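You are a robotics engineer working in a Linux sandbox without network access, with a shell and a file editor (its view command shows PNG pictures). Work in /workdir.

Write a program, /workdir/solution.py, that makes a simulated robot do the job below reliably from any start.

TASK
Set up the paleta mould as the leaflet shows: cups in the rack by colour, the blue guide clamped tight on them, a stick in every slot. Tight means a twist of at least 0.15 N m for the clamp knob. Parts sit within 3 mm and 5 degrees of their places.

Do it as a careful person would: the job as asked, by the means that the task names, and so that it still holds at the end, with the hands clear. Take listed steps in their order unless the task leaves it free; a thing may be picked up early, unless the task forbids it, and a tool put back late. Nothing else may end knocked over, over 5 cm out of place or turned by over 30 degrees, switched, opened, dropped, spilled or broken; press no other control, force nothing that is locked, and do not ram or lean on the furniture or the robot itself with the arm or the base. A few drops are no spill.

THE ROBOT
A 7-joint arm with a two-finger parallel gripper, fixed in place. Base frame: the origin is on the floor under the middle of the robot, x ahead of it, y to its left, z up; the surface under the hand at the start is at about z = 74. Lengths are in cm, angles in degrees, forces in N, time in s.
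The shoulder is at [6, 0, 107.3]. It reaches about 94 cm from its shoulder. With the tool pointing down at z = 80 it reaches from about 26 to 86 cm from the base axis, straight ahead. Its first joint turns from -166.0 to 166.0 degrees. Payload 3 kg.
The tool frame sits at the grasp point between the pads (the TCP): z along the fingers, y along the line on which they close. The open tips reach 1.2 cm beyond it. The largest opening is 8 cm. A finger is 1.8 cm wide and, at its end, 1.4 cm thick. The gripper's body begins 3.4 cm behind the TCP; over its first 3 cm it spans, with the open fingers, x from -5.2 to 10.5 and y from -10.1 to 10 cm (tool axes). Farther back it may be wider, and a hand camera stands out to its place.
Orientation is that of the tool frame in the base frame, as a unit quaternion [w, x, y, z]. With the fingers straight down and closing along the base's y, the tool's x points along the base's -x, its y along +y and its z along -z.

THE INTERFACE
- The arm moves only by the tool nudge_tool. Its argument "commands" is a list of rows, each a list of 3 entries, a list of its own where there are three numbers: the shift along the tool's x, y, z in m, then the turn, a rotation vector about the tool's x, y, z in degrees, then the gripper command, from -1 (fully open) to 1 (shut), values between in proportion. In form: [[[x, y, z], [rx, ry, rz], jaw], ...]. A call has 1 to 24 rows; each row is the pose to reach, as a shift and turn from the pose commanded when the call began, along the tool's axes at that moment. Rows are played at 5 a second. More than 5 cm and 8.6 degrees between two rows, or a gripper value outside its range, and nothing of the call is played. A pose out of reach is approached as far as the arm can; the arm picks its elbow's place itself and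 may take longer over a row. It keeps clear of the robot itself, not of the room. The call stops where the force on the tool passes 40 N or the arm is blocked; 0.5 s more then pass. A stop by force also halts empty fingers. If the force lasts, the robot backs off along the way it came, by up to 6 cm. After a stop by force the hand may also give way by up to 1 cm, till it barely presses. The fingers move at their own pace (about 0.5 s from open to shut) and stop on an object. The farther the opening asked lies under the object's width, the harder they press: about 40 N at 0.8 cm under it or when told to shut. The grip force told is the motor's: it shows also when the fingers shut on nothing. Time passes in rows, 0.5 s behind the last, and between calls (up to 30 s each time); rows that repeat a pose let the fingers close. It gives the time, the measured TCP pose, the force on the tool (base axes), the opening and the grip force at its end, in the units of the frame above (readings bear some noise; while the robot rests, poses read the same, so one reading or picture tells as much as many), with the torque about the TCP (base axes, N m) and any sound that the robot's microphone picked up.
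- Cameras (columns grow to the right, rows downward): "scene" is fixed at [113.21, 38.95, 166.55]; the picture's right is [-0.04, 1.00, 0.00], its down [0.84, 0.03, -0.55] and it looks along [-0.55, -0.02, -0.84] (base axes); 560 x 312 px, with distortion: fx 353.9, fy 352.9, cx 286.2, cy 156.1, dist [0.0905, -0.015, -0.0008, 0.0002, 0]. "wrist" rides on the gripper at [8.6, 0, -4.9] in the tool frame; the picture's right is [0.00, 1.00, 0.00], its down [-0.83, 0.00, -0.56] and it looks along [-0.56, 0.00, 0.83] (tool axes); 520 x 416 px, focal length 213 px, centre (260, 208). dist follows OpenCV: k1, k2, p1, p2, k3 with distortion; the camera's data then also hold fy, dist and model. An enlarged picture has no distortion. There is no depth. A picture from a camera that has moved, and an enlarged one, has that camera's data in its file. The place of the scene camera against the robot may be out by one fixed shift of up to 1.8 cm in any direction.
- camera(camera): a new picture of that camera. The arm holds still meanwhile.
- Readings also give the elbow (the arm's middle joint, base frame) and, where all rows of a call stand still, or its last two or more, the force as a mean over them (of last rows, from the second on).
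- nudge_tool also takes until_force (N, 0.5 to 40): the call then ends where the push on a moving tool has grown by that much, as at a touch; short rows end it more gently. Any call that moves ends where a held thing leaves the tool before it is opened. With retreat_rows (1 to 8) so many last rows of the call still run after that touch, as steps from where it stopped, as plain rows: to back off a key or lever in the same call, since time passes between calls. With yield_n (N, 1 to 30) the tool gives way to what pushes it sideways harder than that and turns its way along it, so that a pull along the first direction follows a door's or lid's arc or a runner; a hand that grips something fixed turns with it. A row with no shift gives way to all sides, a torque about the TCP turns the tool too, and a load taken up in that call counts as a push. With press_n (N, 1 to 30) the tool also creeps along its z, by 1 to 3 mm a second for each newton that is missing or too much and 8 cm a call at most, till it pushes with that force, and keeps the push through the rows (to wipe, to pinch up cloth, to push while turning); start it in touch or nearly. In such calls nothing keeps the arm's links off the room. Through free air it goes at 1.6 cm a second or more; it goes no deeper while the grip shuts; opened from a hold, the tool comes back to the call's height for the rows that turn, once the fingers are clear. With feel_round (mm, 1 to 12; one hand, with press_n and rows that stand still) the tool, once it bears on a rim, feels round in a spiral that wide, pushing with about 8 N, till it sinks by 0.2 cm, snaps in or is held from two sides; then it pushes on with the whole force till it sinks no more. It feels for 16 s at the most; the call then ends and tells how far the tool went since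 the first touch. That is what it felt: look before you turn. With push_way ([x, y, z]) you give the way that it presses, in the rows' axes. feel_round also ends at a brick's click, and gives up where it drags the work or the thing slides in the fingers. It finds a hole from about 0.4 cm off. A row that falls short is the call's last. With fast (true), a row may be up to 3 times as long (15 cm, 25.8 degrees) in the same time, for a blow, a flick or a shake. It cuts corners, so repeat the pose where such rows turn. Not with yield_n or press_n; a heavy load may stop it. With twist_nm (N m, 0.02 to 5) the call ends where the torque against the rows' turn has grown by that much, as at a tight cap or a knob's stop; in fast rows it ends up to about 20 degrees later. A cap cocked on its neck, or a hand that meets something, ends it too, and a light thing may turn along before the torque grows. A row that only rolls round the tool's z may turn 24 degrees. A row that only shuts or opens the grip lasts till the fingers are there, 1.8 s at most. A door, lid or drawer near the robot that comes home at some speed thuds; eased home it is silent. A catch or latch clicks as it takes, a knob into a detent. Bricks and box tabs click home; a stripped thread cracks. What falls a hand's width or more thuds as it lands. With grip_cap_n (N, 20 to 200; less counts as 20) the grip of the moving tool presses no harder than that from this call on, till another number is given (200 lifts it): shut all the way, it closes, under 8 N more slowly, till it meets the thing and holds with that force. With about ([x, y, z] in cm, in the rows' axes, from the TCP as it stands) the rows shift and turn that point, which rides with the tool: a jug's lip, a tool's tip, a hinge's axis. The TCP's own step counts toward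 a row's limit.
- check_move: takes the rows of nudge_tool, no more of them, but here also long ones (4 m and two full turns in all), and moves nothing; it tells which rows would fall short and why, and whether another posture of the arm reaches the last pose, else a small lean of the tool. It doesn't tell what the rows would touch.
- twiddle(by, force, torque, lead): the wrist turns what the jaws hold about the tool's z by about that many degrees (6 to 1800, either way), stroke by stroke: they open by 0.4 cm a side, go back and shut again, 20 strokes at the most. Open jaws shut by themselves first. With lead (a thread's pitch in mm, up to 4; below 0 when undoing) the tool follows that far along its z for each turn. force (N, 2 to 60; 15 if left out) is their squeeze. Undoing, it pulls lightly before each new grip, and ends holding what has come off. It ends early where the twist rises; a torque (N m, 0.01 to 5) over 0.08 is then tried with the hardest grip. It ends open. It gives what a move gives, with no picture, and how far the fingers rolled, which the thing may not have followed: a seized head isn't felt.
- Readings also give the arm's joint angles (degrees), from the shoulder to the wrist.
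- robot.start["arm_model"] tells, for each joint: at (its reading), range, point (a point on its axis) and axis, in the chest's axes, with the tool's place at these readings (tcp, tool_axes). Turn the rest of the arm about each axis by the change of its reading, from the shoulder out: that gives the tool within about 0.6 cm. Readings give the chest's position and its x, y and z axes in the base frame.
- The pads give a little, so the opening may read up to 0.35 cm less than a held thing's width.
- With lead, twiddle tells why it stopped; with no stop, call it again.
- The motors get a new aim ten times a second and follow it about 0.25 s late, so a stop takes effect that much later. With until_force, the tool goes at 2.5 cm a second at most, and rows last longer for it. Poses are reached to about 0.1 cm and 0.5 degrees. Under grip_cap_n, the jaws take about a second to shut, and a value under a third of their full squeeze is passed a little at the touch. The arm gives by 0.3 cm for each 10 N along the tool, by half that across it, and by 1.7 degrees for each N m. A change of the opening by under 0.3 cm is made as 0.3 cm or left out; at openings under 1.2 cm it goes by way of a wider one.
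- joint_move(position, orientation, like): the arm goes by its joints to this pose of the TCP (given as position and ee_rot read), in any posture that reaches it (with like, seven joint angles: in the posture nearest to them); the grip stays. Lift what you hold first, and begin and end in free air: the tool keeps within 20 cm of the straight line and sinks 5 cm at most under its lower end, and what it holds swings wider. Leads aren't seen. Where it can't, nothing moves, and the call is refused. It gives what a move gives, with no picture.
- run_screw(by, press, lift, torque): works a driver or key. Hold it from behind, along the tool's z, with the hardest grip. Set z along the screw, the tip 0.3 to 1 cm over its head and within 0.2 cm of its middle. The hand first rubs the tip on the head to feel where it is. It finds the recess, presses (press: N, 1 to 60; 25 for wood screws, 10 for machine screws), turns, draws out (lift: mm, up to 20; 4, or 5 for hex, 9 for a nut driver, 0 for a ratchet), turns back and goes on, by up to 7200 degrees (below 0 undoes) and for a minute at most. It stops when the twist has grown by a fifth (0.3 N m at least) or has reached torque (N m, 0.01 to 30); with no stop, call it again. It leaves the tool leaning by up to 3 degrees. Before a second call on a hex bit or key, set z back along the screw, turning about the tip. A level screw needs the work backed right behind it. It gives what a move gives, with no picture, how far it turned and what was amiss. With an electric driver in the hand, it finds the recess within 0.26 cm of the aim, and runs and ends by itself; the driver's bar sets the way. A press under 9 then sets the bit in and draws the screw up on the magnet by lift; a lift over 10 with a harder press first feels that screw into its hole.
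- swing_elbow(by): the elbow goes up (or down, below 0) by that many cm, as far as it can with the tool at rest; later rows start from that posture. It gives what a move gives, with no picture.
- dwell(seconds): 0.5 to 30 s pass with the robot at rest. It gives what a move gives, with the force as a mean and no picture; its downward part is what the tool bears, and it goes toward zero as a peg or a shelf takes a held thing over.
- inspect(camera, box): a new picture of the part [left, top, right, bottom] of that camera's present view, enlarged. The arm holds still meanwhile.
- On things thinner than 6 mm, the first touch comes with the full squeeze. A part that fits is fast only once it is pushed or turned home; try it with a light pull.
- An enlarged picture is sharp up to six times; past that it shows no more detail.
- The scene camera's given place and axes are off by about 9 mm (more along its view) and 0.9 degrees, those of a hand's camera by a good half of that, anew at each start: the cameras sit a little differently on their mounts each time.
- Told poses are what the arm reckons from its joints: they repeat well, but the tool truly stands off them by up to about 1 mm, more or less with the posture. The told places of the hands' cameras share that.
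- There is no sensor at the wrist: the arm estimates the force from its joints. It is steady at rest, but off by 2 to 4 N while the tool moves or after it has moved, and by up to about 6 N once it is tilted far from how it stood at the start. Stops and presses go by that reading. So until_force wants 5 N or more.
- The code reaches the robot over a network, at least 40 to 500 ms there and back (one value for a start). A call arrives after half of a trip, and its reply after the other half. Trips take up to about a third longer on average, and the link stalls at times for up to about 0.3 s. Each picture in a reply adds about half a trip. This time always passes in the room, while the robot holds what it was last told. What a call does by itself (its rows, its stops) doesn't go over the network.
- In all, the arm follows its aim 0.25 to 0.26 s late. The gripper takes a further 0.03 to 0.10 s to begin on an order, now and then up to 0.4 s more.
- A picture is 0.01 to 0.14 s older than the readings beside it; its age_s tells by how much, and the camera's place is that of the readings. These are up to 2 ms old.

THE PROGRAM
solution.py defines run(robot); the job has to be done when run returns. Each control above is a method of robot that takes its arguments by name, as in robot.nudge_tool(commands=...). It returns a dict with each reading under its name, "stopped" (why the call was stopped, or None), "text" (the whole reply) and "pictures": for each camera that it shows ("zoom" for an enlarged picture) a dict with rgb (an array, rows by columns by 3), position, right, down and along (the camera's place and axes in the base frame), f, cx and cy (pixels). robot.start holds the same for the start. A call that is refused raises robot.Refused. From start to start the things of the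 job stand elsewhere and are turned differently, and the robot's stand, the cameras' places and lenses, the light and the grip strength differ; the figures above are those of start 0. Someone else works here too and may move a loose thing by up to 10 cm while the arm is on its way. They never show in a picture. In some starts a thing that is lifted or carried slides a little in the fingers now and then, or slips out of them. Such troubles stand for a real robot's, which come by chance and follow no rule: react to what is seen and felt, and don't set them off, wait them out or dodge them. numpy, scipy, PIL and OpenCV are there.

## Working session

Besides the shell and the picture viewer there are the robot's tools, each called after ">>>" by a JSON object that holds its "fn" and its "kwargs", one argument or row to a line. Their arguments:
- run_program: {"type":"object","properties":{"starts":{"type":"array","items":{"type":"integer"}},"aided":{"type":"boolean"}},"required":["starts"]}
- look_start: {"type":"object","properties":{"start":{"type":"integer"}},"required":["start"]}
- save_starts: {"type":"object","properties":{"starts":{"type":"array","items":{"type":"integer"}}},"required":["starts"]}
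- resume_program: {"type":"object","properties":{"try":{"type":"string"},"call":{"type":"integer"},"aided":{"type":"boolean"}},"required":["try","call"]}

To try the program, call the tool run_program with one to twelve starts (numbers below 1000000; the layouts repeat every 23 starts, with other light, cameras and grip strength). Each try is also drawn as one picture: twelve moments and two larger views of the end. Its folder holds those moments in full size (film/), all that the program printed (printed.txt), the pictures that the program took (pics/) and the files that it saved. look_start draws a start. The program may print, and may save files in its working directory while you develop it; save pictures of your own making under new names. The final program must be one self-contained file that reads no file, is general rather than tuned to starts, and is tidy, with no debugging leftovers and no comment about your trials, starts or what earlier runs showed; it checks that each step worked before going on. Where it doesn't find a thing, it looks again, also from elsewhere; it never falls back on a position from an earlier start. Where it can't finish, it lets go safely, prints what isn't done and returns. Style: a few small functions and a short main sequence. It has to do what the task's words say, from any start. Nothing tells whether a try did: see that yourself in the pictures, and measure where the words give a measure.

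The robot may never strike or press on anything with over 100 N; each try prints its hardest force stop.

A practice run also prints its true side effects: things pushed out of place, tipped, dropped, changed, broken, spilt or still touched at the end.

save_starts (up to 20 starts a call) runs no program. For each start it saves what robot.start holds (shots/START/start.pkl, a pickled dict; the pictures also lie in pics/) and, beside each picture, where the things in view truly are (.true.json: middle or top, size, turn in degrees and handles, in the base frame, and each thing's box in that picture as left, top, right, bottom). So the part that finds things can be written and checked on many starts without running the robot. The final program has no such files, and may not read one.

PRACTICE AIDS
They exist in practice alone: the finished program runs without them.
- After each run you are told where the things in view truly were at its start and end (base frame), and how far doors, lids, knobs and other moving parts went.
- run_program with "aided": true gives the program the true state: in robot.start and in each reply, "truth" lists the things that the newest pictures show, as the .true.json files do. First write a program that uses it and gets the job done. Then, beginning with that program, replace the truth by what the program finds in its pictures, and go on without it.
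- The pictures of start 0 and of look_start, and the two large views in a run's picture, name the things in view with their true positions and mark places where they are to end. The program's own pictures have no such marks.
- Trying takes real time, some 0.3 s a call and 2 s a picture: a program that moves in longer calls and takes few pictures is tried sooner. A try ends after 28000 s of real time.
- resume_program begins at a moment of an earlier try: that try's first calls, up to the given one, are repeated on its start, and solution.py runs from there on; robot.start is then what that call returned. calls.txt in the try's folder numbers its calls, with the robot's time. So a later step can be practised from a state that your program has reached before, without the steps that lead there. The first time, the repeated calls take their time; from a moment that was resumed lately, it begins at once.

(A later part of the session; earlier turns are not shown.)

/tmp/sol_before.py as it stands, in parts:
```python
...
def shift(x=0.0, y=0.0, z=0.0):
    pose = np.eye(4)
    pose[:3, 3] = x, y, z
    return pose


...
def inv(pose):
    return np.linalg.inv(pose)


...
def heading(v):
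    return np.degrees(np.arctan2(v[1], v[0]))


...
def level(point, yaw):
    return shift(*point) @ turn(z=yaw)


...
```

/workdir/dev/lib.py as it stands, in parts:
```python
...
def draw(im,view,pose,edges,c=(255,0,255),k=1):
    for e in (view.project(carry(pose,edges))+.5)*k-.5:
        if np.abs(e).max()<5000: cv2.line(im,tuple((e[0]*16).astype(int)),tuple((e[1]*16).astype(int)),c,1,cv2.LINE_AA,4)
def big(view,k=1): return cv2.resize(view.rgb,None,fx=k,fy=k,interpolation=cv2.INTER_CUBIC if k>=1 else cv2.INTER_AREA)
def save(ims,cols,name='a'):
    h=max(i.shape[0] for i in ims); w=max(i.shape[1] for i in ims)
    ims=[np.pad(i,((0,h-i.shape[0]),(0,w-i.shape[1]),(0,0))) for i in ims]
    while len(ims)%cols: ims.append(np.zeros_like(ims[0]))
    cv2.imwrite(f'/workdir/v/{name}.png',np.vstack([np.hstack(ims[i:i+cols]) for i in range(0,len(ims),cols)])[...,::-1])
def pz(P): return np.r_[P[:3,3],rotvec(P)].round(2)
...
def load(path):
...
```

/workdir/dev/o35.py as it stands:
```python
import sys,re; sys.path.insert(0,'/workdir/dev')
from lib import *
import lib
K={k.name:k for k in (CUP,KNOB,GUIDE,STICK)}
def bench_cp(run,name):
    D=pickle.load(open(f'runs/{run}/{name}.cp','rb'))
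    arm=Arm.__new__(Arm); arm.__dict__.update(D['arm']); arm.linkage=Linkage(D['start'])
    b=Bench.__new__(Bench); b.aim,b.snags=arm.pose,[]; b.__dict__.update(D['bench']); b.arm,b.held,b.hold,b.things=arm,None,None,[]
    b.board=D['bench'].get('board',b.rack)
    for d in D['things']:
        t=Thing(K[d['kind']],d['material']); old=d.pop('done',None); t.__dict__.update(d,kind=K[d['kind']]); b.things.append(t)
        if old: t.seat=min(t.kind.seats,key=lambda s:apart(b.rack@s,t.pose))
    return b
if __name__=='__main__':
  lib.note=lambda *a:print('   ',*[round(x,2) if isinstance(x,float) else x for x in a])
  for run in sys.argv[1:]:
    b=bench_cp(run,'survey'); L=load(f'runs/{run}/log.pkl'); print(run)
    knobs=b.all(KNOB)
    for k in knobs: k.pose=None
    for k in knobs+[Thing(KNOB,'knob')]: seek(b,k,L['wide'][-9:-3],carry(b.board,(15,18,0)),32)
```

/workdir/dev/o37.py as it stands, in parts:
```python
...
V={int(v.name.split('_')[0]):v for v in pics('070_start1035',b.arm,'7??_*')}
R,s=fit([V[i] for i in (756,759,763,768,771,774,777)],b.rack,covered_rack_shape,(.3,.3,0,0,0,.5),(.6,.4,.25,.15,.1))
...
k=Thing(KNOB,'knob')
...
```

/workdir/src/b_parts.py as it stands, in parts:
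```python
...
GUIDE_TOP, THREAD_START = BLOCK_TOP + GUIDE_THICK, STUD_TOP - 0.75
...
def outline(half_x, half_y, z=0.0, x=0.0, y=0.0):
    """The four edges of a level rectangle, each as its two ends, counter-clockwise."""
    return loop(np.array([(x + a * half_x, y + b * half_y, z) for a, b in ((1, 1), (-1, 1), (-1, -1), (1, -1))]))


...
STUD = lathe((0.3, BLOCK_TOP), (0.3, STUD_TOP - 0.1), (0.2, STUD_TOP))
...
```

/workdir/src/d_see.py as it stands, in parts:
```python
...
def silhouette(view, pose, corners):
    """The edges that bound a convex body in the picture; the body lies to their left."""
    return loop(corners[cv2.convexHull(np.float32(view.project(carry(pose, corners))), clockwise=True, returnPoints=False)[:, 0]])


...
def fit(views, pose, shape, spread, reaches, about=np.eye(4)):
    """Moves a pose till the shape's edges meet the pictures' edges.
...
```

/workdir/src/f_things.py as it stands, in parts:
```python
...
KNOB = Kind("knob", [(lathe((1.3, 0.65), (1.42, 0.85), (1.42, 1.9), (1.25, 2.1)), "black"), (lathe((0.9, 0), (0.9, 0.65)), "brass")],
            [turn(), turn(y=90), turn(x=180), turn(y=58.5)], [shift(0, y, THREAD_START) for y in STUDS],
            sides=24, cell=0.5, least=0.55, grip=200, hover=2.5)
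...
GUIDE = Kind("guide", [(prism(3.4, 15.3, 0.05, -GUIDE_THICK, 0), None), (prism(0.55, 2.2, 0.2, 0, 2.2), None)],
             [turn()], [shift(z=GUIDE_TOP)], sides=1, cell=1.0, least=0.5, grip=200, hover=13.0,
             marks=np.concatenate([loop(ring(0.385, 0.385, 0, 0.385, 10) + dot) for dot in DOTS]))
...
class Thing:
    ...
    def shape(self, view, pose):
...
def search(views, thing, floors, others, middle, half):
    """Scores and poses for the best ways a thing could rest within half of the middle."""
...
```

```bash
cd /workdir && head -3 runs/070_start1035/calls.txt; sed -n 705,740p runs/070_start1035/calls.txt | tr '\n' ';'; echo; sed -n 100,233p src/c_arm.py
```

```text
1 1.6 s nudge_tool
2 1.6 s camera
3 6.4 s nudge_tool
705 1186.6 s nudge_tool;706 1186.7 s camera;707 1186.8 s inspect;708 1189.6 s nudge_tool;709 1189.7 s camera;710 1189.8 s inspect;711 1192.6 s nudge_tool;712 1193.6 s joint_move;713 1193.7 s camera;714 1193.8 s inspect;715 1199.5 s nudge_tool;716 1200.4 s joint_move;717 1200.5 s camera;718 1205.6 s nudge_tool;719 1206.7 s joint_move;720 1206.8 s camera;721 1208.5 s nudge_tool;722 1209.5 s joint_move;723 1209.6 s camera;724 1214.0 s nudge_tool;725 1215.0 s joint_move;726 1215.1 s camera;727 1218.5 s nudge_tool;728 1219.7 s joint_move;729 1219.8 s camera;730 1222.9 s nudge_tool;731 1223.0 s camera;732 1226.2 s nudge_tool;733 1227.4 s joint_move;734 1227.5 s camera;735 1227.6 s camera;736 1239.7 s nudge_tool;737 1239.8 s camera;738 1239.9 s inspect;739 1243.9 s nudge_tool;740 1244.9 s joint_move;
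            rates = np.concatenate([np.cross(axes, now[:, None, :3, 3] - pivots), 20 * axes], 2)
            step = np.linalg.solve(rates @ rates.transpose(0, 2, 1) + damping ** 2 * np.eye(6), rates @ miss[..., None])
            joints[:, free] += np.clip(np.degrees(step[..., 0]), -25, 25)
            joints[:, 3] = np.maximum(joints[:, 3], 31)
        joints[:, 6] = (joints[:, 6] - self.range[6].mean() + 180) % 360 + self.range[6].mean() - 180
        spare = care * np.array([8, 3, 0, 12, 40, 12, 12])
        inside = (joints > self.range[:, 0] + spare) & (joints < self.range[:, 1] - spare)
        return joints, (np.linalg.norm(miss, axis=1) < 0.05) & inside.all(1)

    def clearance(self, boxes, joints):
        frames = self.frames(joints)
        return np.min([clearance(boxes, frames[i], np.array(balls)) for i, balls in self.balls.items()], 0)


# ---------------------------------------------------------------- moving and looking

OUT_OF_REACH = "out of reach"
HIGH = 116.0
PLAIN = (-18, 0, 125, 0, 73, 0)
BEHIND_POLE = np.array([-34.0, 34.0, HIGH])


class Arm:
    """The robot, in absolute poses, with its corrected cameras."""

    def __init__(self, robot):
        self.robot = robot
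        self.linkage = Linkage(robot.start)
        self.opening = 8.0
        self.mounts = []
        self.skew = {"wrist": np.eye(4), "scene": np.eye(4)}
        self.gain = {"wrist": np.ones(3), "scene": np.ones(3)}
        self.note(robot.start)
        self.steady(robot.start["pictures"]["wrist"])

    def note(self, reply):
        w, x, y, z = reply["ee_rot"]
        self.pose = shift(*reply["position"])
        self.pose[:3, :3] = Rotation.from_quat([x, y, z, w]).as_matrix()
        self.joints, self.width = np.array(reply["joint angles"]), reply["width"]
        self.force, self.steadied = np.array(reply["force"]), False
        return reply

    def steady(self, picture):
        """Takes the tool's pose from the hand camera's place, which is told with less noise."""
        camera = camera_pose(picture)
        if not self.steadied:
            self.mounts.append(inv(self.pose) @ camera)
        mount = np.mean(self.mounts, 0)
        mount[:3, :3] = Rotation.from_matrix(mount[:3, :3]).as_matrix()
        self.pose, self.steadied = camera @ inv(mount), True

    def follow(self, poses, **options):
        """Moves through the poses; gives the reason for a stop, or None."""
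        for first in range(0, len(poses), 24):
            steps = [inv(self.pose) @ pose for pose in poses[first:first + 24]]
            rows = [[(step[:3, 3] / 100).tolist(), rotvec(step).tolist(), 1 - self.opening / 4] for step in steps]
            reply = self.note(self.robot.nudge_tool(commands=rows, **options))
            if reply["stopped"] or any(key.startswith(OUT_OF_REACH) for key in reply):
                return reply["stopped"] or OUT_OF_REACH
        return None

    def line(self, pose, step=3.0, **options):
        return self.follow(between(self.pose, pose, step) + [pose], **options)

    def rise(self, height, step=3.0):
        return self.line(shift(z=height) @ self.pose, step)

    def jaws(self, opening, **options):
        self.opening = float(np.clip(opening, 0, 8))
        self.follow([self.pose] * 3, **options)

    def joint_move(self, pose, like):
        """Goes to a pose in the posture nearest to those joint angles; False where the robot refuses."""
        x, y, z, w = Rotation.from_matrix(pose[:3, :3]).as_quat()
        try:
            self.note(self.robot.joint_move(position=pose[:3, 3].tolist(), orientation=[w, x, y, z], like=like.tolist()))
        except self.robot.Refused:
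            note('ELBOW refused', self.joints)
            return False
        return True

    def pose_elbow(self, swing, slack=5):
        """Brings the elbow toward that swing in small steps, as far as the robot lets it, with the tool at rest in free air."""
        pose = self.pose
        for _ in range(7):
            change = swing - self.joints[2]
            (like,), (reached,) = self.linkage.solve([pose], self.joints[2] + np.clip(1.1 * change, -22, 22), 0.3)
            if abs(change) < slack or not reached or not self.joint_move(pose, like):
                return

    def take_posture(self, joints, moves=1):
        postures = np.linspace(self.joints, joints, moves + 1)[1:]
        return all(self.joint_move(pose, like) for pose, like in zip(self.linkage.poses(postures), postures))

    def leave_pole(self):
        """Frees an arm that stands close to the robot's pole: forward if it can, else behind the pole and over its top."""
        ahead = (25 * self.pose[0, :3] / 100).tolist()
        if self.pose[0, 3] > 10 or "fall short" not in self.robot.check_move(commands=[[ahead, [0, 0, 0], -1]])["text"]:
            self.line(shift(x=25) @ self.pose)
            return
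        self.line(shift(*BEHIND_POLE - self.pose[:3, 3]) @ self.pose)
        raised = self.joints.copy()
        raised[[1, 3, 5]] = -45, 45, 40
        if not all(self.take_posture(joints, 3) for joints in (raised, (45, -45, 0, 45, 0, 40, 0), (45, *PLAIN))):
            raise Trouble("the arm is caught at its pole")

    def straighten(self):
        """Lifts the hand high over everything, and takes the arm out of a twisted posture."""
        self.rise(max(HIGH - self.pose[2, 3], 1))
        bearing = heading(self.pose[:3, 3] - self.linkage.shoulder)
        plain = (min(bearing, 75), *PLAIN)
        if self.pose[2, 3] > HIGH - 6 and (abs(self.joints[2]) > 15 or bearing > 90) and not self.take_posture(plain):
            self.leave_pole()
            self.take_posture(plain)
        note('STRAIGHT', self.joints)

    def look(self, camera="wrist"):
        picture = self.robot.camera(camera=camera)["pictures"][camera]
        if camera == "wrist":
            self.steady(picture)
        return View(self, camera, picture)

    def zoom(self, view, points, margin=8):
        """An enlarged picture of the points, or the view itself where that gains nothing."""
        size = np.array(view.rgb.shape[1::-1])
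        pixels = view.project(np.reshape(points, (-1, 3)))
        low, high = np.clip(pixels.min(0) - margin, 0, size), np.clip(pixels.max(0) + margin, 0, size)
        if (high - low).min() < 4 or ((high - low) / size).max() > 0.85:
            return view
        half = np.maximum((high - low) / 2, size / 12)
        middle = np.clip((low + high) / 2, half, size - half)
        frame = [int(v) for v in (*middle - half, *middle + half)]
        return View(self, view.camera, self.robot.inspect(camera=view.camera, box=frame)["pictures"]["zoom"])
```

```bash
cd /workdir && sed -n 680,704p runs/070_start1035/calls.txt | tr '\n' ';'; echo; python3 - <<'E'
import json
for n in ('742_wrist','744_wrist','751_wrist'):
    j=json.load(open(f'/workdir/runs/070_start1035/pics/{n}.json')); print(n,j)
E
```

```text
680 1148.0 s camera;681 1148.1 s inspect;682 1149.3 s nudge_tool;683 1153.7 s nudge_tool;684 1155.1 s nudge_tool;685 1156.7 s nudge_tool;686 1156.8 s camera;687 1156.9 s inspect;688 1158.3 s nudge_tool;689 1163.1 s nudge_tool;690 1164.4 s joint_move;691 1165.4 s nudge_tool;692 1165.5 s camera;693 1165.6 s inspect;694 1166.0 s camera;695 1166.1 s inspect;696 1167.2 s nudge_tool;697 1169.3 s nudge_tool;698 1174.6 s nudge_tool;699 1176.0 s nudge_tool;700 1177.2 s nudge_tool;701 1177.3 s camera;702 1177.4 s inspect;703 1183.2 s nudge_tool;704 1184.4 s joint_move;
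742_wrist {'position': [59.87, 23.95, 88.34], 'right': [-0.8677, -0.4969, -0.0132], 'down': [-0.1409, 0.2202, 0.9652], 'along': [-0.4766, 0.8394, -0.2611], 'f': 212.8, 'cx': 260.0, 'cy': 208.0, 'age_s': 0.122}
744_wrist {'position': [59.84, 23.97, 88.31], 'right': [-0.8675, -0.4973, -0.0128], 'down': [-0.1406, 0.2203, 0.9652], 'along': [-0.4772, 0.8391, -0.261], 'f': 212.8, 'cx': 260.0, 'cy': 208.0, 'age_s': 0.127}
751_wrist {'position': [60.18, 23.54, 89.44], 'right': [-0.8666, -0.4986, -0.0172], 'down': [-0.1398, 0.2096, 0.9677], 'along': [-0.4789, 0.8411, -0.2513], 'f': 212.8, 'cx': 260.0, 'cy': 208.0, 'age_s': 0.126}
```

```bash
cd /workdir && grep -h -B2 -A2 "felt" runs/0[3-7]*/printed.txt | grep -E "felt|seated knob|lower|load" | cut -c1-150 | head -70; grep -c "seated knob" runs/0[4-7]*/printed.txt | awk -F: '{s+=$2} END {print s}'
```

```text
0
```

```bash
cd /workdir && grep -l "felt" runs/*/*.txt | head; grep -l "seated knob" runs/*/*.txt | wc -l; ls runs/060_start1006 runs/052_start106; head -5 runs/060_start1006/printed.txt; cat dev/mk; cat dev/t7* | head -60
```

```text
runs/028_start12/out.txt
runs/028_start14/out.txt
runs/029_start18/out.txt
runs/029_start8/out.txt
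runs/029_start9/out.txt
runs/034_start0/out.txt
runs/034_start21/out.txt
runs/034_start8/out.txt
runs/040_start1/out.txt
runs/040_start12/out.txt
36
runs/052_start106:
calls.txt
film
film.png
log.pkl
out.txt
pics
printed.txt
solution.py
survey.cp

runs/060_start1006:
calls.txt
cups.cp
film
film.png
gather.cp
guide.cp
knobs.cp
log.pkl
out.txt
pics
printed.txt
solution.py
sticks.cp
survey.cp
#!/bin/sh
# usage: mk job [checkpoint file]
cd /workdir && cat src/[a-y]_*.py dev/dbg.py dev/$1.py > solution.py
if [ -n "$2" ]; then echo "BLOB = '$(base64 -w0 $2)'" >> solution.py; python3 -c "import pickle;print('call',pickle.load(open('$2','rb'))['n'])"; fi
python3 -c "import solution"

def job(bench):
    if not bench.things:
        find_parts(bench)
    if not any(t.done for t in bench.things): gather(bench)
    fill_rack(bench)
    if not bench.things[0].done: fit_guide(bench)
    if not all(t.done for t in bench.all(KNOB)): clamp_guide(bench)
    set_sticks(bench)
    withdraw(bench)

def run(robot):
    debug_run(robot, job)
```

```bash
cd /workdir && grep -h "seated knob" runs/*/out.txt | wc -l; for f in $(grep -l felt runs/*/out.txt); do grep -B1 -A1 felt $f | grep -E "felt|seated|lower" | cut -c1-130 | sed "s|^|$(echo $f | cut -d/ -f2) |"; done | head -75
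```

```text
71
028_start12 [382] felt [-0.13  0.13  0.07 -0.33 -0.32  0.01]
028_start12 [386] seated knob True 0.89 [-0.06  0.13  0.08 -0.13 -0.16  0.01]
028_start14 [731] felt [ 0.    0.1  -0.11 -0.08  0.11 -0.  ]
028_start14 [735] seated knob True 0.93 [-0.12  0.12 -0.02 -0.13 -0.11  0.01]
028_start14 [810] felt [ 0.33  0.05 -0.06  0.12 -0.09  0.06]
028_start14 [814] seated knob True 0.72 [ 0.05  0.1  -0.04 -0.17  0.66  0.09]
029_start18 [387] felt [ 0.14  0.08  0.01 -0.27  0.26 -0.34]
029_start18 [391] seated knob True 0.96 [-0.05  0.07  0.15 -0.05  0.01 -0.08]
029_start8 [521] felt [-0.12 -0.07 -0.    0.09 -0.11 -0.17]
029_start9 [616] felt [ 0.24 -0.05 -0.02 -0.16 -0.09  0.2 ]
029_start9 [620] seated knob True 0.95 [-0.03 -0.1   0.12  0.03  0.01  0.11]
034_start0 [643] felt [ 0.27 -0.02 -0.02 -0.07  0.21 -0.02]
034_start0 [647] seated knob True 0.85 [ 0.06 -0.04 -0.06 -0.06  0.73  0.11]
034_start21 [381] felt [-0.19 -0.13 -0.04 -0.09  0.04 -0.21]
034_start21 [385] seated knob True 0.92 [-0.1  -0.11  0.08 -0.01 -0.15  0.13]
034_start21 [479] felt [ 0.01 -0.14  0.04 -0.05 -0.1   0.18]
034_start21 [483] seated knob True 0.74 [-0.01 -0.06 -0.03 -0.07  0.27  0.01]
034_start8 [668] felt [-0.03 -0.04 -0.02 -0.15  0.13 -0.06]
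034_start8 [672] seated knob True 0.91 [-0.04 -0.03 -0.05  0.02 -0.02  0.05]
034_start8 [753] felt [-0.27 -0.11 -0.1  -0.51 -0.87 -1.39]
034_start8 [757] seated knob True 0.73 [ 0.14 -0.18 -0.09  0.38 -0.11 -0.12]
040_start1 [358] felt [-0.07  0.05  0.08  0.22  0.08  0.2 ]
040_start1 [362] seated knob True 0.92 [-0.08  0.05 -0.07  0.18 -0.02  0.01]
040_start1 [412] felt [-0.12 -0.01 -0.2   0.15 -0.19  1.02]
040_start1 [416] seated knob True 0.91 [-0.09 -0.12  0.04  0.03 -0.09  0.02]
040_start12 [735] felt [ 0.16 -0.01 -0.1   0.49 -0.22  0.45]
040_start12 [739] seated knob True 0.91 [-0.06 -0.06  0.13  0.08 -0.04  0.01]
040_start13 [773] felt [ 0.21 -0.13 -0.04  0.27  0.01 -0.16]
040_start13 [777] seated knob True 0.82 [ 0.02 -0.1  -0.03  0.04  0.31  0.06]
040_start2 [499] felt [-0.01  0.25  0.03 -0.33 -0.01  0.43]
040_start2 [503] seated knob True 0.92 [-0.05  0.24  0.09 -0.01 -0.02  0.01]
040_start2 [590] felt [-0.31 -0.06  0.06  0.11 -0.38  0.07]
040_start2 [594] seated knob False 0.38 [ 0.02 -0.07 -0.13 -0.03 -0.01 -0.02]
040_start2 [627] felt [-0.4  -0.05  0.27  0.25 -0.03  0.15]
040_start2 [631] seated knob True 0.95 [ 0.05 -0.01  0.   -0.05  0.    0.04]
040_start8 [611] felt [-0.17 -0.11 -0.01 -0.04 -0.2  -0.27]
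040_start8 [615] seated knob True 0.94 [-0.07 -0.05 -0.03  0.07 -0.06 -0.09]
040_start8 [664] felt [ 0.14  0.15  0.51 -0.   -0.5  -0.11]
040_start8 [672] felt [-0.07  0.16 -0.05  0.05 -0.24 -0.23]
040_start8 [676] seated knob True 0.73 [ 0.05  0.03 -0.06  0.18  0.56 -0.06]
041_start1 [342] felt [-0.1  -0.03 -0.01  0.04  0.06  0.06]
041_start1 [346] seated knob True 0.94 [-0.04 -0.09 -0.03 -0.12  0.04 -0.1 ]
041_start20 [783] lower True [-0.56 -0.02 -0.57 -0.01  0.19 -0.17] [-2.   0.1 -1.9]
041_start20 [784] felt [-0.03  0.13  0.81  0.12  0.12 -1.01]
041_start20 [791] lower True [-0.56 -0.01 -0.71  0.11 -0.16  0.16] [-3.   0.  -1.5]
041_start20 [792] felt [ 0.14  0.08  0.89  0.   -0.44 -1.25]
041_start20 [800] felt [-0.51  0.08  0.21  0.17 -0.86 -0.22]
041_start20 [804] seated knob False 0.17 [ 0.03 -0.08  0.14 -0.1   0.07 -0.  ]
041_start20 [852] felt [-0.38 -0.06  0.42  0.11  0.26 -2.71]
041_start20 [860] felt [ 0.31 -0.   -0.08 -0.19  0.07 -0.51]
041_start20 [864] seated knob True 0.81 [ 0.12  0.09  0.03 -0.02 -0.08  0.02]
041_start3 [353] felt [-0.29 -0.   -0.06  0.28 -0.36 -0.35]
041_start3 [357] seated knob True 0.78 [-0.09  0.02 -0.11 -0.23  0.05  0.03]
041_start3 [406] felt [ 0.02  0.15 -0.07 -0.04  0.29 -0.24]
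041_start3 [410] seated knob True 0.91 [-0.04  0.12  0.1   0.17 -0.06  0.06]
041_start4 [514] felt [-0.17 -0.05 -0.05 -0.15  0.31 -0.35]
041_start4 [518] seated knob True 0.91 [-0.18 -0.07 -0.08 -0.04 -0.08 -0.14]
041_start5 [487] lower True [-0.5   0.06 -0.55 -0.01 -0.05  0.14] [-1.   0.7  0.3]
041_start5 [488] felt [ 0.28  0.03  0.76 -0.02 -0.18 -0.64]
041_start5 [495] lower True [-0.53 -0.03 -0.63 -0.47 -0.06 -0.04] [-2.2 -0.7  0.2]
041_start5 [496] felt [ 0.22 -0.02  0.8   0.02  0.01 -0.98]
041_start5 [504] felt [-0.44 -0.06  0.17 -0.12 -0.58  0.02]
041_start5 [508] seated knob False 0.21 [-0.03 -0.07 -0.05  0.06 -0.09 -0.01]
041_start5 [611] felt [ 0.04  0.01 -0.06  0.13 -0.33 -0.09]
041_start5 [615] seated knob True 0.72 [ 0.02 -0.05 -0.05  0.01  0.26  0.02]
041_start7 [406] felt [ 0.09  0.16 -0.05  0.36 -0.23  0.22]
041_start7 [410] seated knob True 0.89 [-0.07  0.11  0.1   0.03 -0.01 -0.09]
042_start52 [577] felt [-0.25  0.03  0.01 -0.04 -0.03 -0.29]
042_start52 [581] seated knob True 0.92 [-0.11  0.07 -0.02 -0.02 -0.17  0.04]
042_start52 [642] felt [-0.04 -0.08 -0.02 -0.08 -0.06 -0.03]
042_start52 [646] seated knob True 0.9 [-0.11 -0.01  0.06  0.09 -0.11  0.06]
042_start57 [411] felt [-0.06  0.08  0.04 -0.28  0.14 -0.22]
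042_start57 [415] seated knob True 0.94 [-0.    0.04  0.05  0.04 -0.13 -0.02]
042_start57 [465] felt [ 0.25 -0.03 -0.12 -0.09 -0.36  0.04]
042_start57 [469] seated knob True 0.95 [-0.01 -0.03  0.05  0.04 -0.1   0.03]
```

```bash
cd /workdir && python3 - <<'E'
import glob,re,numpy as np
rows=[]
for f in sorted(glob.glob('runs/*/out.txt')):
    L=open(f).read().split('\n')
    for i,l in enumerate(L):
        if 'seated knob' in l:
            prev=[x for x in L[max(i-3,0):i] if 'felt' in x]
            ok='True' in l; sc=float(l.split()[4])
            if prev:
                v=np.array([float(x) for x in re.search(r'felt \[(.*)\]',prev[-1]).group(1).split()])
                rows.append((round(float(np.hypot(*v[:2])),2),v[2],ok,sc,f.split('/')[1]))
            else: print('no feel',f.split('/')[1],ok,sc)
for r in sorted(rows)[-22:]: print(r)
print(len(rows),sum(r[2] for r in rows),[r for r in rows if not r[2]])
E
grep -n -B22 -A6 "felt \[-0.51" runs/041_start20/out.txt | cut -c1-170; grep -n -B22 -A3 "felt \[-0.44" runs/041_start5/out.txt | cut -c1-170
```

```text
no feel 028_start20 True 0.66
no feel 029_start13 True 0.81
no feel 029_start18 True 0.91
no feel 029_start9 True 0.95
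no feel 034_start0 True 0.95
no feel 040_start12 True 0.93
no feel 040_start13 True 0.93
no feel 041_start1 True 0.9
no feel 041_start20 True 0.89
no feel 041_start4 True 0.92
no feel 041_start5 True 0.68
no feel 041_start7 True 0.89
no feel 043_start61 True 0.9
no feel 044_start79 True 0.9
no feel 044_start86 True 0.69
no feel 060_start1006 True 0.86
no feel 060_start1006 True 0.91
no feel 060_start1010 True 0.86
no feel 060_start56 True 0.91
no feel 067_start1021 True 0.71
(0.19, np.float64(-0.06), True, 0.9, '044_start56')
(0.2, np.float64(-0.01), True, 0.94, '040_start8')
(0.21, np.float64(-0.1), True, 0.9, '042_start68')
(0.21, np.float64(-0.0), True, 0.91, '043_start63')
(0.22, np.float64(-0.09), True, 0.96, '042_start62')
(0.23, np.float64(-0.04), True, 0.92, '034_start21')
(0.25, np.float64(-0.12), True, 0.95, '042_start57')
(0.25, np.float64(-0.1), True, 0.9, '044_start86')
(0.25, np.float64(-0.04), True, 0.82, '040_start13')
(0.25, np.float64(-0.02), True, 0.95, '029_start9')
(0.25, np.float64(0.01), True, 0.92, '042_start52')
(0.25, np.float64(0.03), True, 0.92, '040_start2')
(0.27, np.float64(-0.02), True, 0.85, '034_start0')
(0.29, np.float64(-0.1), True, 0.73, '034_start8')
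(0.29, np.float64(-0.07), True, 0.92, '042_start65')
(0.29, np.float64(-0.06), True, 0.78, '041_start3')
(0.31, np.float64(-0.08), True, 0.81, '041_start20')
(0.32, np.float64(0.06), False, 0.38, '040_start2')
(0.33, np.float64(-0.06), True, 0.72, '028_start14')
(0.4, np.float64(0.27), True, 0.95, '040_start2')
(0.44, np.float64(0.17), False, 0.21, '041_start5')
(0.52, np.float64(0.21), False, 0.17, '041_start20')
51 48 [(0.32, np.float64(0.06), False, 0.38, '040_start2'), (0.52, np.float64(0.21), False, 0.17, '041_start20'), (0.44, np.float64(0.17), False, 0.21, '041_start5')]
210-[755] seek knob 7 0.8 [ -0.89   7.7   11.36  34.23  85.2  -34.23]
211-[755] plan knob 2.62 [ -0.89   7.7   11.36  34.23  85.2  -34.23] hold [ -0.45   0.     1.8    0.   132.     0.  ] 2.8 stop [ 0.   14.2  10.75  0.    0.    0.  ]
212-[766] hover knob 0.84 [-0.    0.03  0.03  1.33 -0.   -0.  ]
213-[766] links [36.3 37.1  0.3 88.4 22.9 90.6 28.7] 10.01
214-[768] lower False [ 0.    0.01 -0.03 -0.08 -0.06  0.13] [-2.1  1.3  1.3]
215-[769] grip 2.64 [ 0.    0.01 -0.03 -0.08 -0.06  0.13] [36.1 40.5  0.5 89.4 23.7 86.  27.9]
216-[772] load knob 0.89 0.44 [-0.13  0.    0.19 -0.    2.15 -0.15] 2.64
217-[779] load knob 0.79 0.53 [ 0.03  0.01  0.03 -0.01 -2.34 -0.17] 2.64
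218-[780] sight 0.79 [-0.17 -0.05 -0.03]
219-[781] close [-0.14 -0.1   0.09]
220-[783] lower True [-0.56 -0.02 -0.57 -0.01  0.19 -0.17] [-2.   0.1 -1.9]
221-[784] felt [-0.03  0.13  0.81  0.12  0.12 -1.01]
222-[787] load knob 0.81 0.48 [-0.02 -0.02 -0.02  0.37 -5.37 -0.1 ] 2.64
223-[788] sight 0.95 [ 0.02  0.05 -0.08]
224-[789] close [ 0.03  0.02 -0.03]
225-[791] lower True [-0.56 -0.01 -0.71  0.11 -0.16  0.16] [-3.   0.  -1.5]
226-[792] felt [ 0.14  0.08  0.89  0.   -0.44 -1.25]
227-[795] load knob 0.8 0.43 [ 0.01 -0.01  0.01  0.06 -0.34  0.05] 2.64
228-[796] sight 0.9 [-0.03  0.02 -0.14]
229-[797] close [-0.01 -0.01 -0.  ]
230-[799] lower True [-0.57 -0.01 -0.69  0.    0.08  0.45] [-3.2  0.8 -1.2]
231-[800]   ! nudge_tool t=1414.3 stopped in row 3: it sank and bears again, or is held from two sides; the commanded pose i {} [41.59, 44.64, 88.01] [42.2, 17.8, 8.3, 12
232:[800] felt [-0.51  0.08  0.21  0.17 -0.86 -0.22]
233-[804] seated knob False 0.17 [ 0.03 -0.08  0.14 -0.1   0.07 -0.  ]
234-[819] seek knob 7 0.89 [  -1.56   12.72   11.35  100.12   42.59 -100.12]
235-[819] seek knob 20 0.82 [ -1.61  12.74  11.37  98.32  44.61 -98.32]
236-[829] seek knob 7 0.89 [  -1.54   12.7    11.34  100.51   42.15 -100.51]
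237-[829] plan knob 2.54 [  -1.54   12.7    11.34  100.51   42.15 -100.51] hold [   0.39    0.      1.86   -0.   -140.     -0.  ] 2.8 stop [-0.   14.2  10.75  0.    0.   
238-[835] hover knob 0.85 [-0.01  0.14 -0.08  2.16  0.   -0.  ]
159-[465] seek knob 7 0.8 [-0.98 -6.97 11.35 -2.61 89.97  2.61]
160-[465] plan knob 2.48 [-0.98 -6.97 11.35 -2.61 89.97  2.61] hold [ -0.39   0.     1.86   0.   140.     0.  ] 2.8 stop [-0.   14.2  10.75  0.    0.    0.  ]
161-[469] hover knob 0.9 [-0.   -0.01  0.02  1.14 -0.    0.  ]
162-[469] links [  3.8  38.1  -1.4  87.4  -0.2 104.7  -1.3] 11.82
163-[471] lower False [-0.02 -0.03  0.    0.01 -0.1   0.14] [-3.9 -0.8  3.7]
164-[472] grip 2.64 [-0.02 -0.03 -0.01  0.01 -0.1   0.14] [ 3.4 41.9 -1.5 88.1  0.7 99.9 -0.4]
165-[475] load knob 0.92 0.53 [-0.24 -0.    0.2  -0.02  2.84  0.06] 2.64
166-[483] load knob 0.8 0.43 [ 0.01 -0.    0.01  0.36 -2.4  -0.24] 2.64
167-[484] sight 0.52 [ 0.   -0.01  0.04]
168-[485] close [ 0.02 -0.06 -0.05]
169-[487] lower True [-0.5   0.06 -0.55 -0.01 -0.05  0.14] [-1.   0.7  0.3]
170-[488] felt [ 0.28  0.03  0.76 -0.02 -0.18 -0.64]
171-[491] load knob 0.82 0.52 [-0.01  0.   -0.02  0.26 -3.41 -0.26] 2.64
172-[492] sight 0.5 [-0.01  0.05  0.06]
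173-[493] close [-0.02 -0.03 -0.04]
174-[495] lower True [-0.53 -0.03 -0.63 -0.47 -0.06 -0.04] [-2.2 -0.7  0.2]
175-[496] felt [ 0.22 -0.02  0.8   0.02  0.01 -0.98]
176-[499] load knob 0.82 0.45 [ 0.01 -0.    0.02 -0.3  -3.25  0.2 ] 2.64
177-[500] sight 0.57 [ 0.03  0.08 -0.  ]
178-[501] close [ 0.02  0.03 -0.08]
179-[503] lower True [-0.5   0.03 -0.71  0.09  0.16  0.12] [-0.6 -0.2  1.3]
180-[504]   ! nudge_tool t=981.5 stopped in row 3: it sank and bears again, or is held from two sides; the commanded pose i {} [56.1, 22.25, 87.98] [26.9, 16.1, 2.8, 132.
181:[504] felt [-0.44 -0.06  0.17 -0.12 -0.58  0.02]
182-[508] seated knob False 0.21 [-0.03 -0.07 -0.05  0.06 -0.09 -0.01]
183-[532] seek knob 7 0.91 [  -1.61   12.7    11.35  101.4    41.11 -101.4 ]
184-[532] seek knob 20 0.81 [  -1.58   12.68   11.33  101.48   41.03 -101.48]
```

```bash
cd /workdir && cat >> dev/o37.py <<'E'
ims=[]
for i in (737,743,745,752):
    v=V[i]; im=big(v,1.5)
    if i in (737,743):
        for h in KNOB.holds:
            if abs(pz(h.pose)[4]-140)<1 and abs(pz(h.pose)[0]+.39)<.05:
                g=v.tool@inv(h.pose); pads=level(v.tool[:3,3],heading(v.tool[:3,1])-90)
                p,sh=fit([v],g,k.shape,(.5,.03,.5,1,6,1),(.7,.35,.22,.15,.1),inv(g)@pads)
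                print(i,'hold fitted',pz(inv(p)@v.tool),'nominal',pz(h.pose))
                for e,_ in k.shape(v,p): draw(im,v,p,e,k=1.5)
                for e,_ in k.shape(v,g): draw(im,v,g,e,(0,255,0),k=1.5)
    else:
        S=R@shift(0,-14.2); draw(im,v,S,silhouette(v,S,STUD),k=1.5); draw(im,v,R,GUIDE.marks+GUIDE_TOP*Z,k=1.5); draw(im,v,R,outline(3.4,15.3,GUIDE_TOP),k=1.5)
        if i==745:
            for e,_ in k.shape(v,p): draw(im,v,p,e,k=1.5)
    ims.append(im)
save(ims,2)
E
python3 dev/o37.py | tail -3
```

```text
close [array([-0.05, -0.2 ,  0.  ,  0.  ,  0.  , -0.11]), np.float32(0.7614945)]
737 hold fitted [ -0.23  -0.01   1.9   -0.29 142.2   -0.99] nominal [ -0.39   0.     1.86   0.   140.     0.  ]
743 hold fitted [ -0.23  -0.01   1.9   -0.27 142.49  -0.85] nominal [ -0.39   0.     1.86   0.   140.     0.  ]
```

View /workdir/v/a.png

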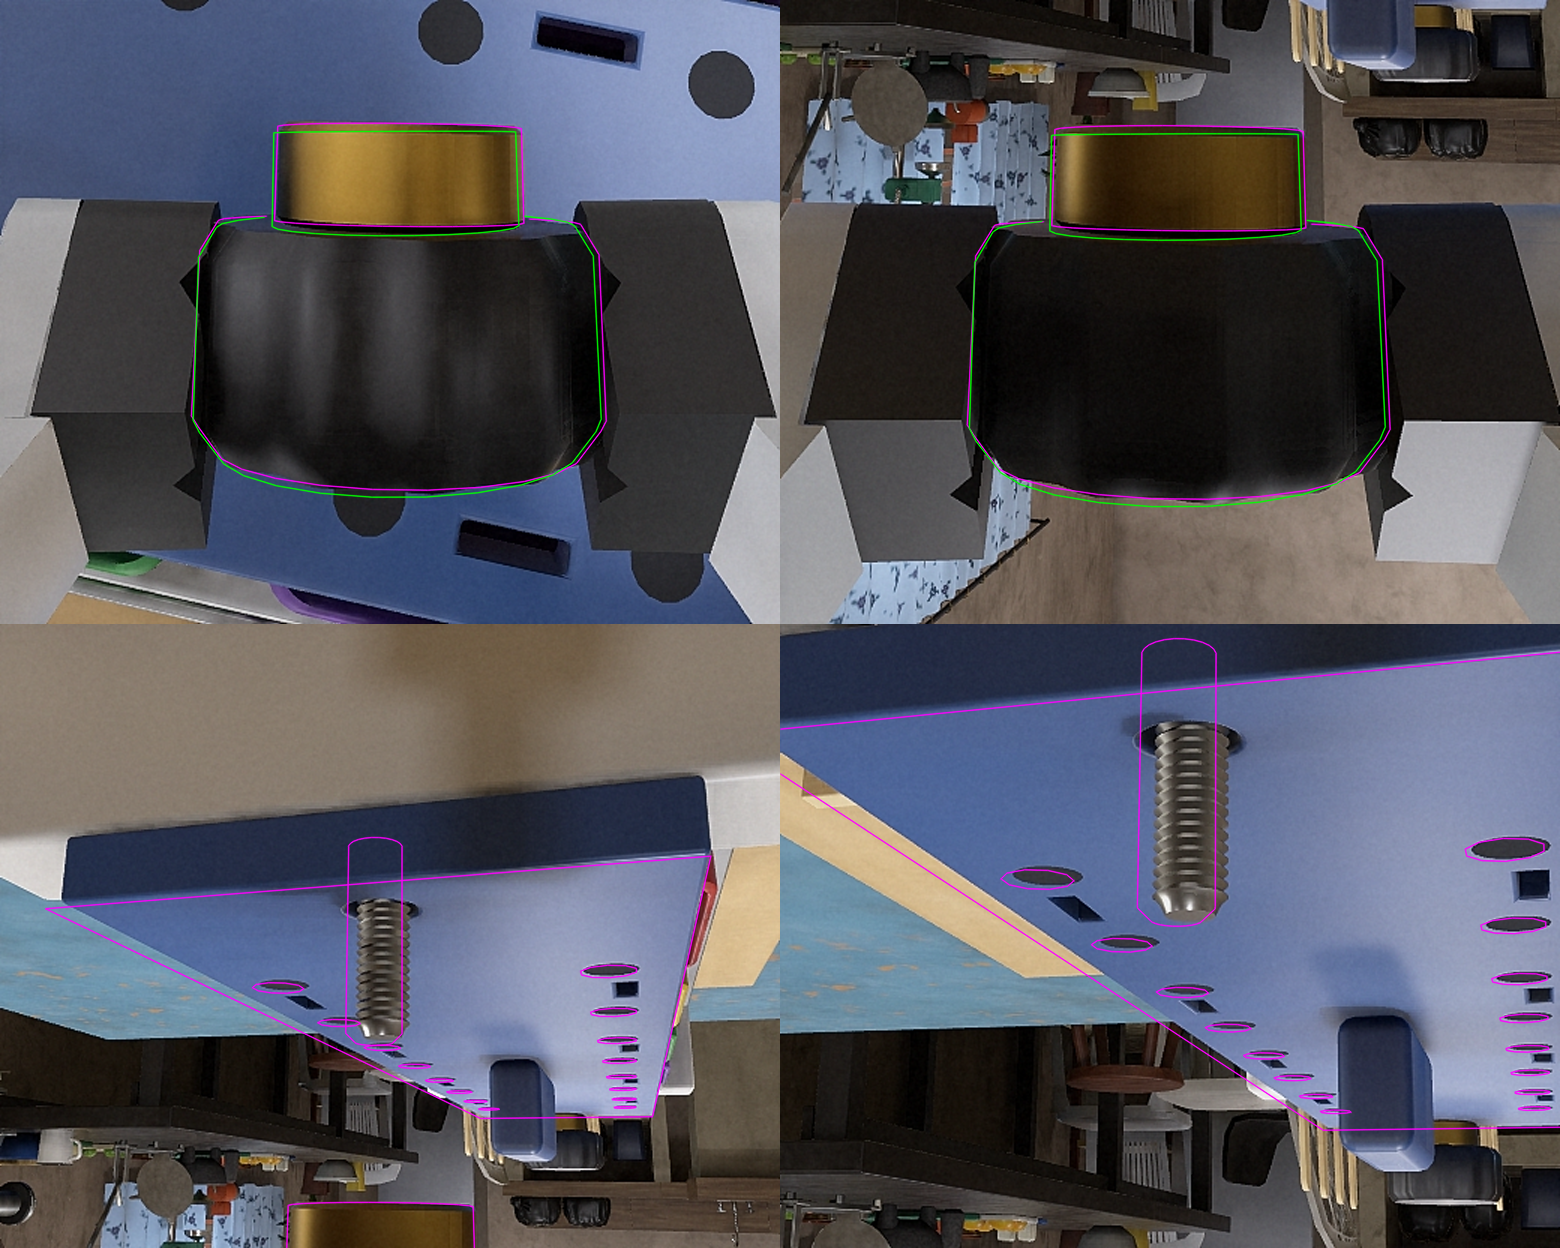

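```bash
cd /workdir && python3 - <<'E'
import glob,re,numpy as np
rows=[]
for f in sorted(glob.glob('runs/*/out.txt')):
    hold=None; felt=[]
    for l in open(f).read().split('\n'):
        if 'plan knob' in l:
            m=re.search(r'hold \[(.*?)\]',l); hold=[float(x) for x in m.group(1).split()]; felt=[]
        if ' felt ' in l: felt.append([float(x) for x in re.search(r'felt \[(.*)\]',l).group(1).split()][:3])
        if ('seated knob' in l or 'knob would not go' in l) and hold: rows.append((hold[4],f.split('/')[1],l.split()[3:5],felt))
for r in sorted(rows):
    if abs(r[0])<175: print(r)
print(len(rows))
E
```

```text
(-165.0, '067_start1021', ['True', '0.89'], [[-0.04, 0.01, -0.08]])
(-140.0, '041_start20', ['True', '0.81'], [[-0.38, -0.06, 0.42], [0.31, -0.0, -0.08]])
(-140.0, '060_start1009', ['True', '0.84'], [[-0.1, -0.13, -0.02]])
(132.0, '034_start8', ['True', '0.73'], [[-0.27, -0.11, -0.1]])
(132.0, '040_start8', ['True', '0.73'], [[0.14, 0.15, 0.51], [-0.07, 0.16, -0.05]])
(132.0, '041_start20', ['False', '0.17'], [[-0.03, 0.13, 0.81], [0.14, 0.08, 0.89], [-0.51, 0.08, 0.21]])
(140.0, '028_start14', ['True', '0.72'], [[0.33, 0.05, -0.06]])
(140.0, '034_start0', ['True', '0.85'], [[0.27, -0.02, -0.02]])
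(140.0, '034_start21', ['True', '0.74'], [[0.01, -0.14, 0.04]])
(140.0, '040_start2', ['False', '0.38'], [[-0.31, -0.06, 0.06]])
(140.0, '041_start5', ['False', '0.21'], [[0.28, 0.03, 0.76], [0.22, -0.02, 0.8], [-0.44, -0.06, 0.17]])
(140.0, '041_start5', ['True', '0.72'], [[0.04, 0.01, -0.06]])
(140.0, '060_start1010', ['True', '0.86'], [])
(152.0, '029_start13', ['True', '0.81'], [])
(152.0, '040_start13', ['True', '0.82'], [[0.21, -0.13, -0.04]])
(152.0, '041_start1', ['True', '0.94'], [[-0.1, -0.03, -0.01]])
(165.0, '028_start20', ['True', '0.66'], [])
(165.0, '029_start18', ['True', '0.91'], [])
(165.0, '041_start20', ['True', '0.89'], [])
(165.0, '041_start3', ['True', '0.78'], [[-0.29, -0.0, -0.06]])
(165.0, '041_start5', ['True', '0.68'], [])
(165.0, '043_start63', ['True', '0.77'], [[-0.03, 0.15, -0.16]])
(165.0, '044_start86', ['True', '0.69'], [])
(165.0, '060_start1006', ['True', '0.86'], [])
(165.0, '060_start1009', ['True', '0.9'], [[-0.03, 0.11, -0.03]])
(165.0, '067_start1021', ['True', '0.71'], [])
72
```

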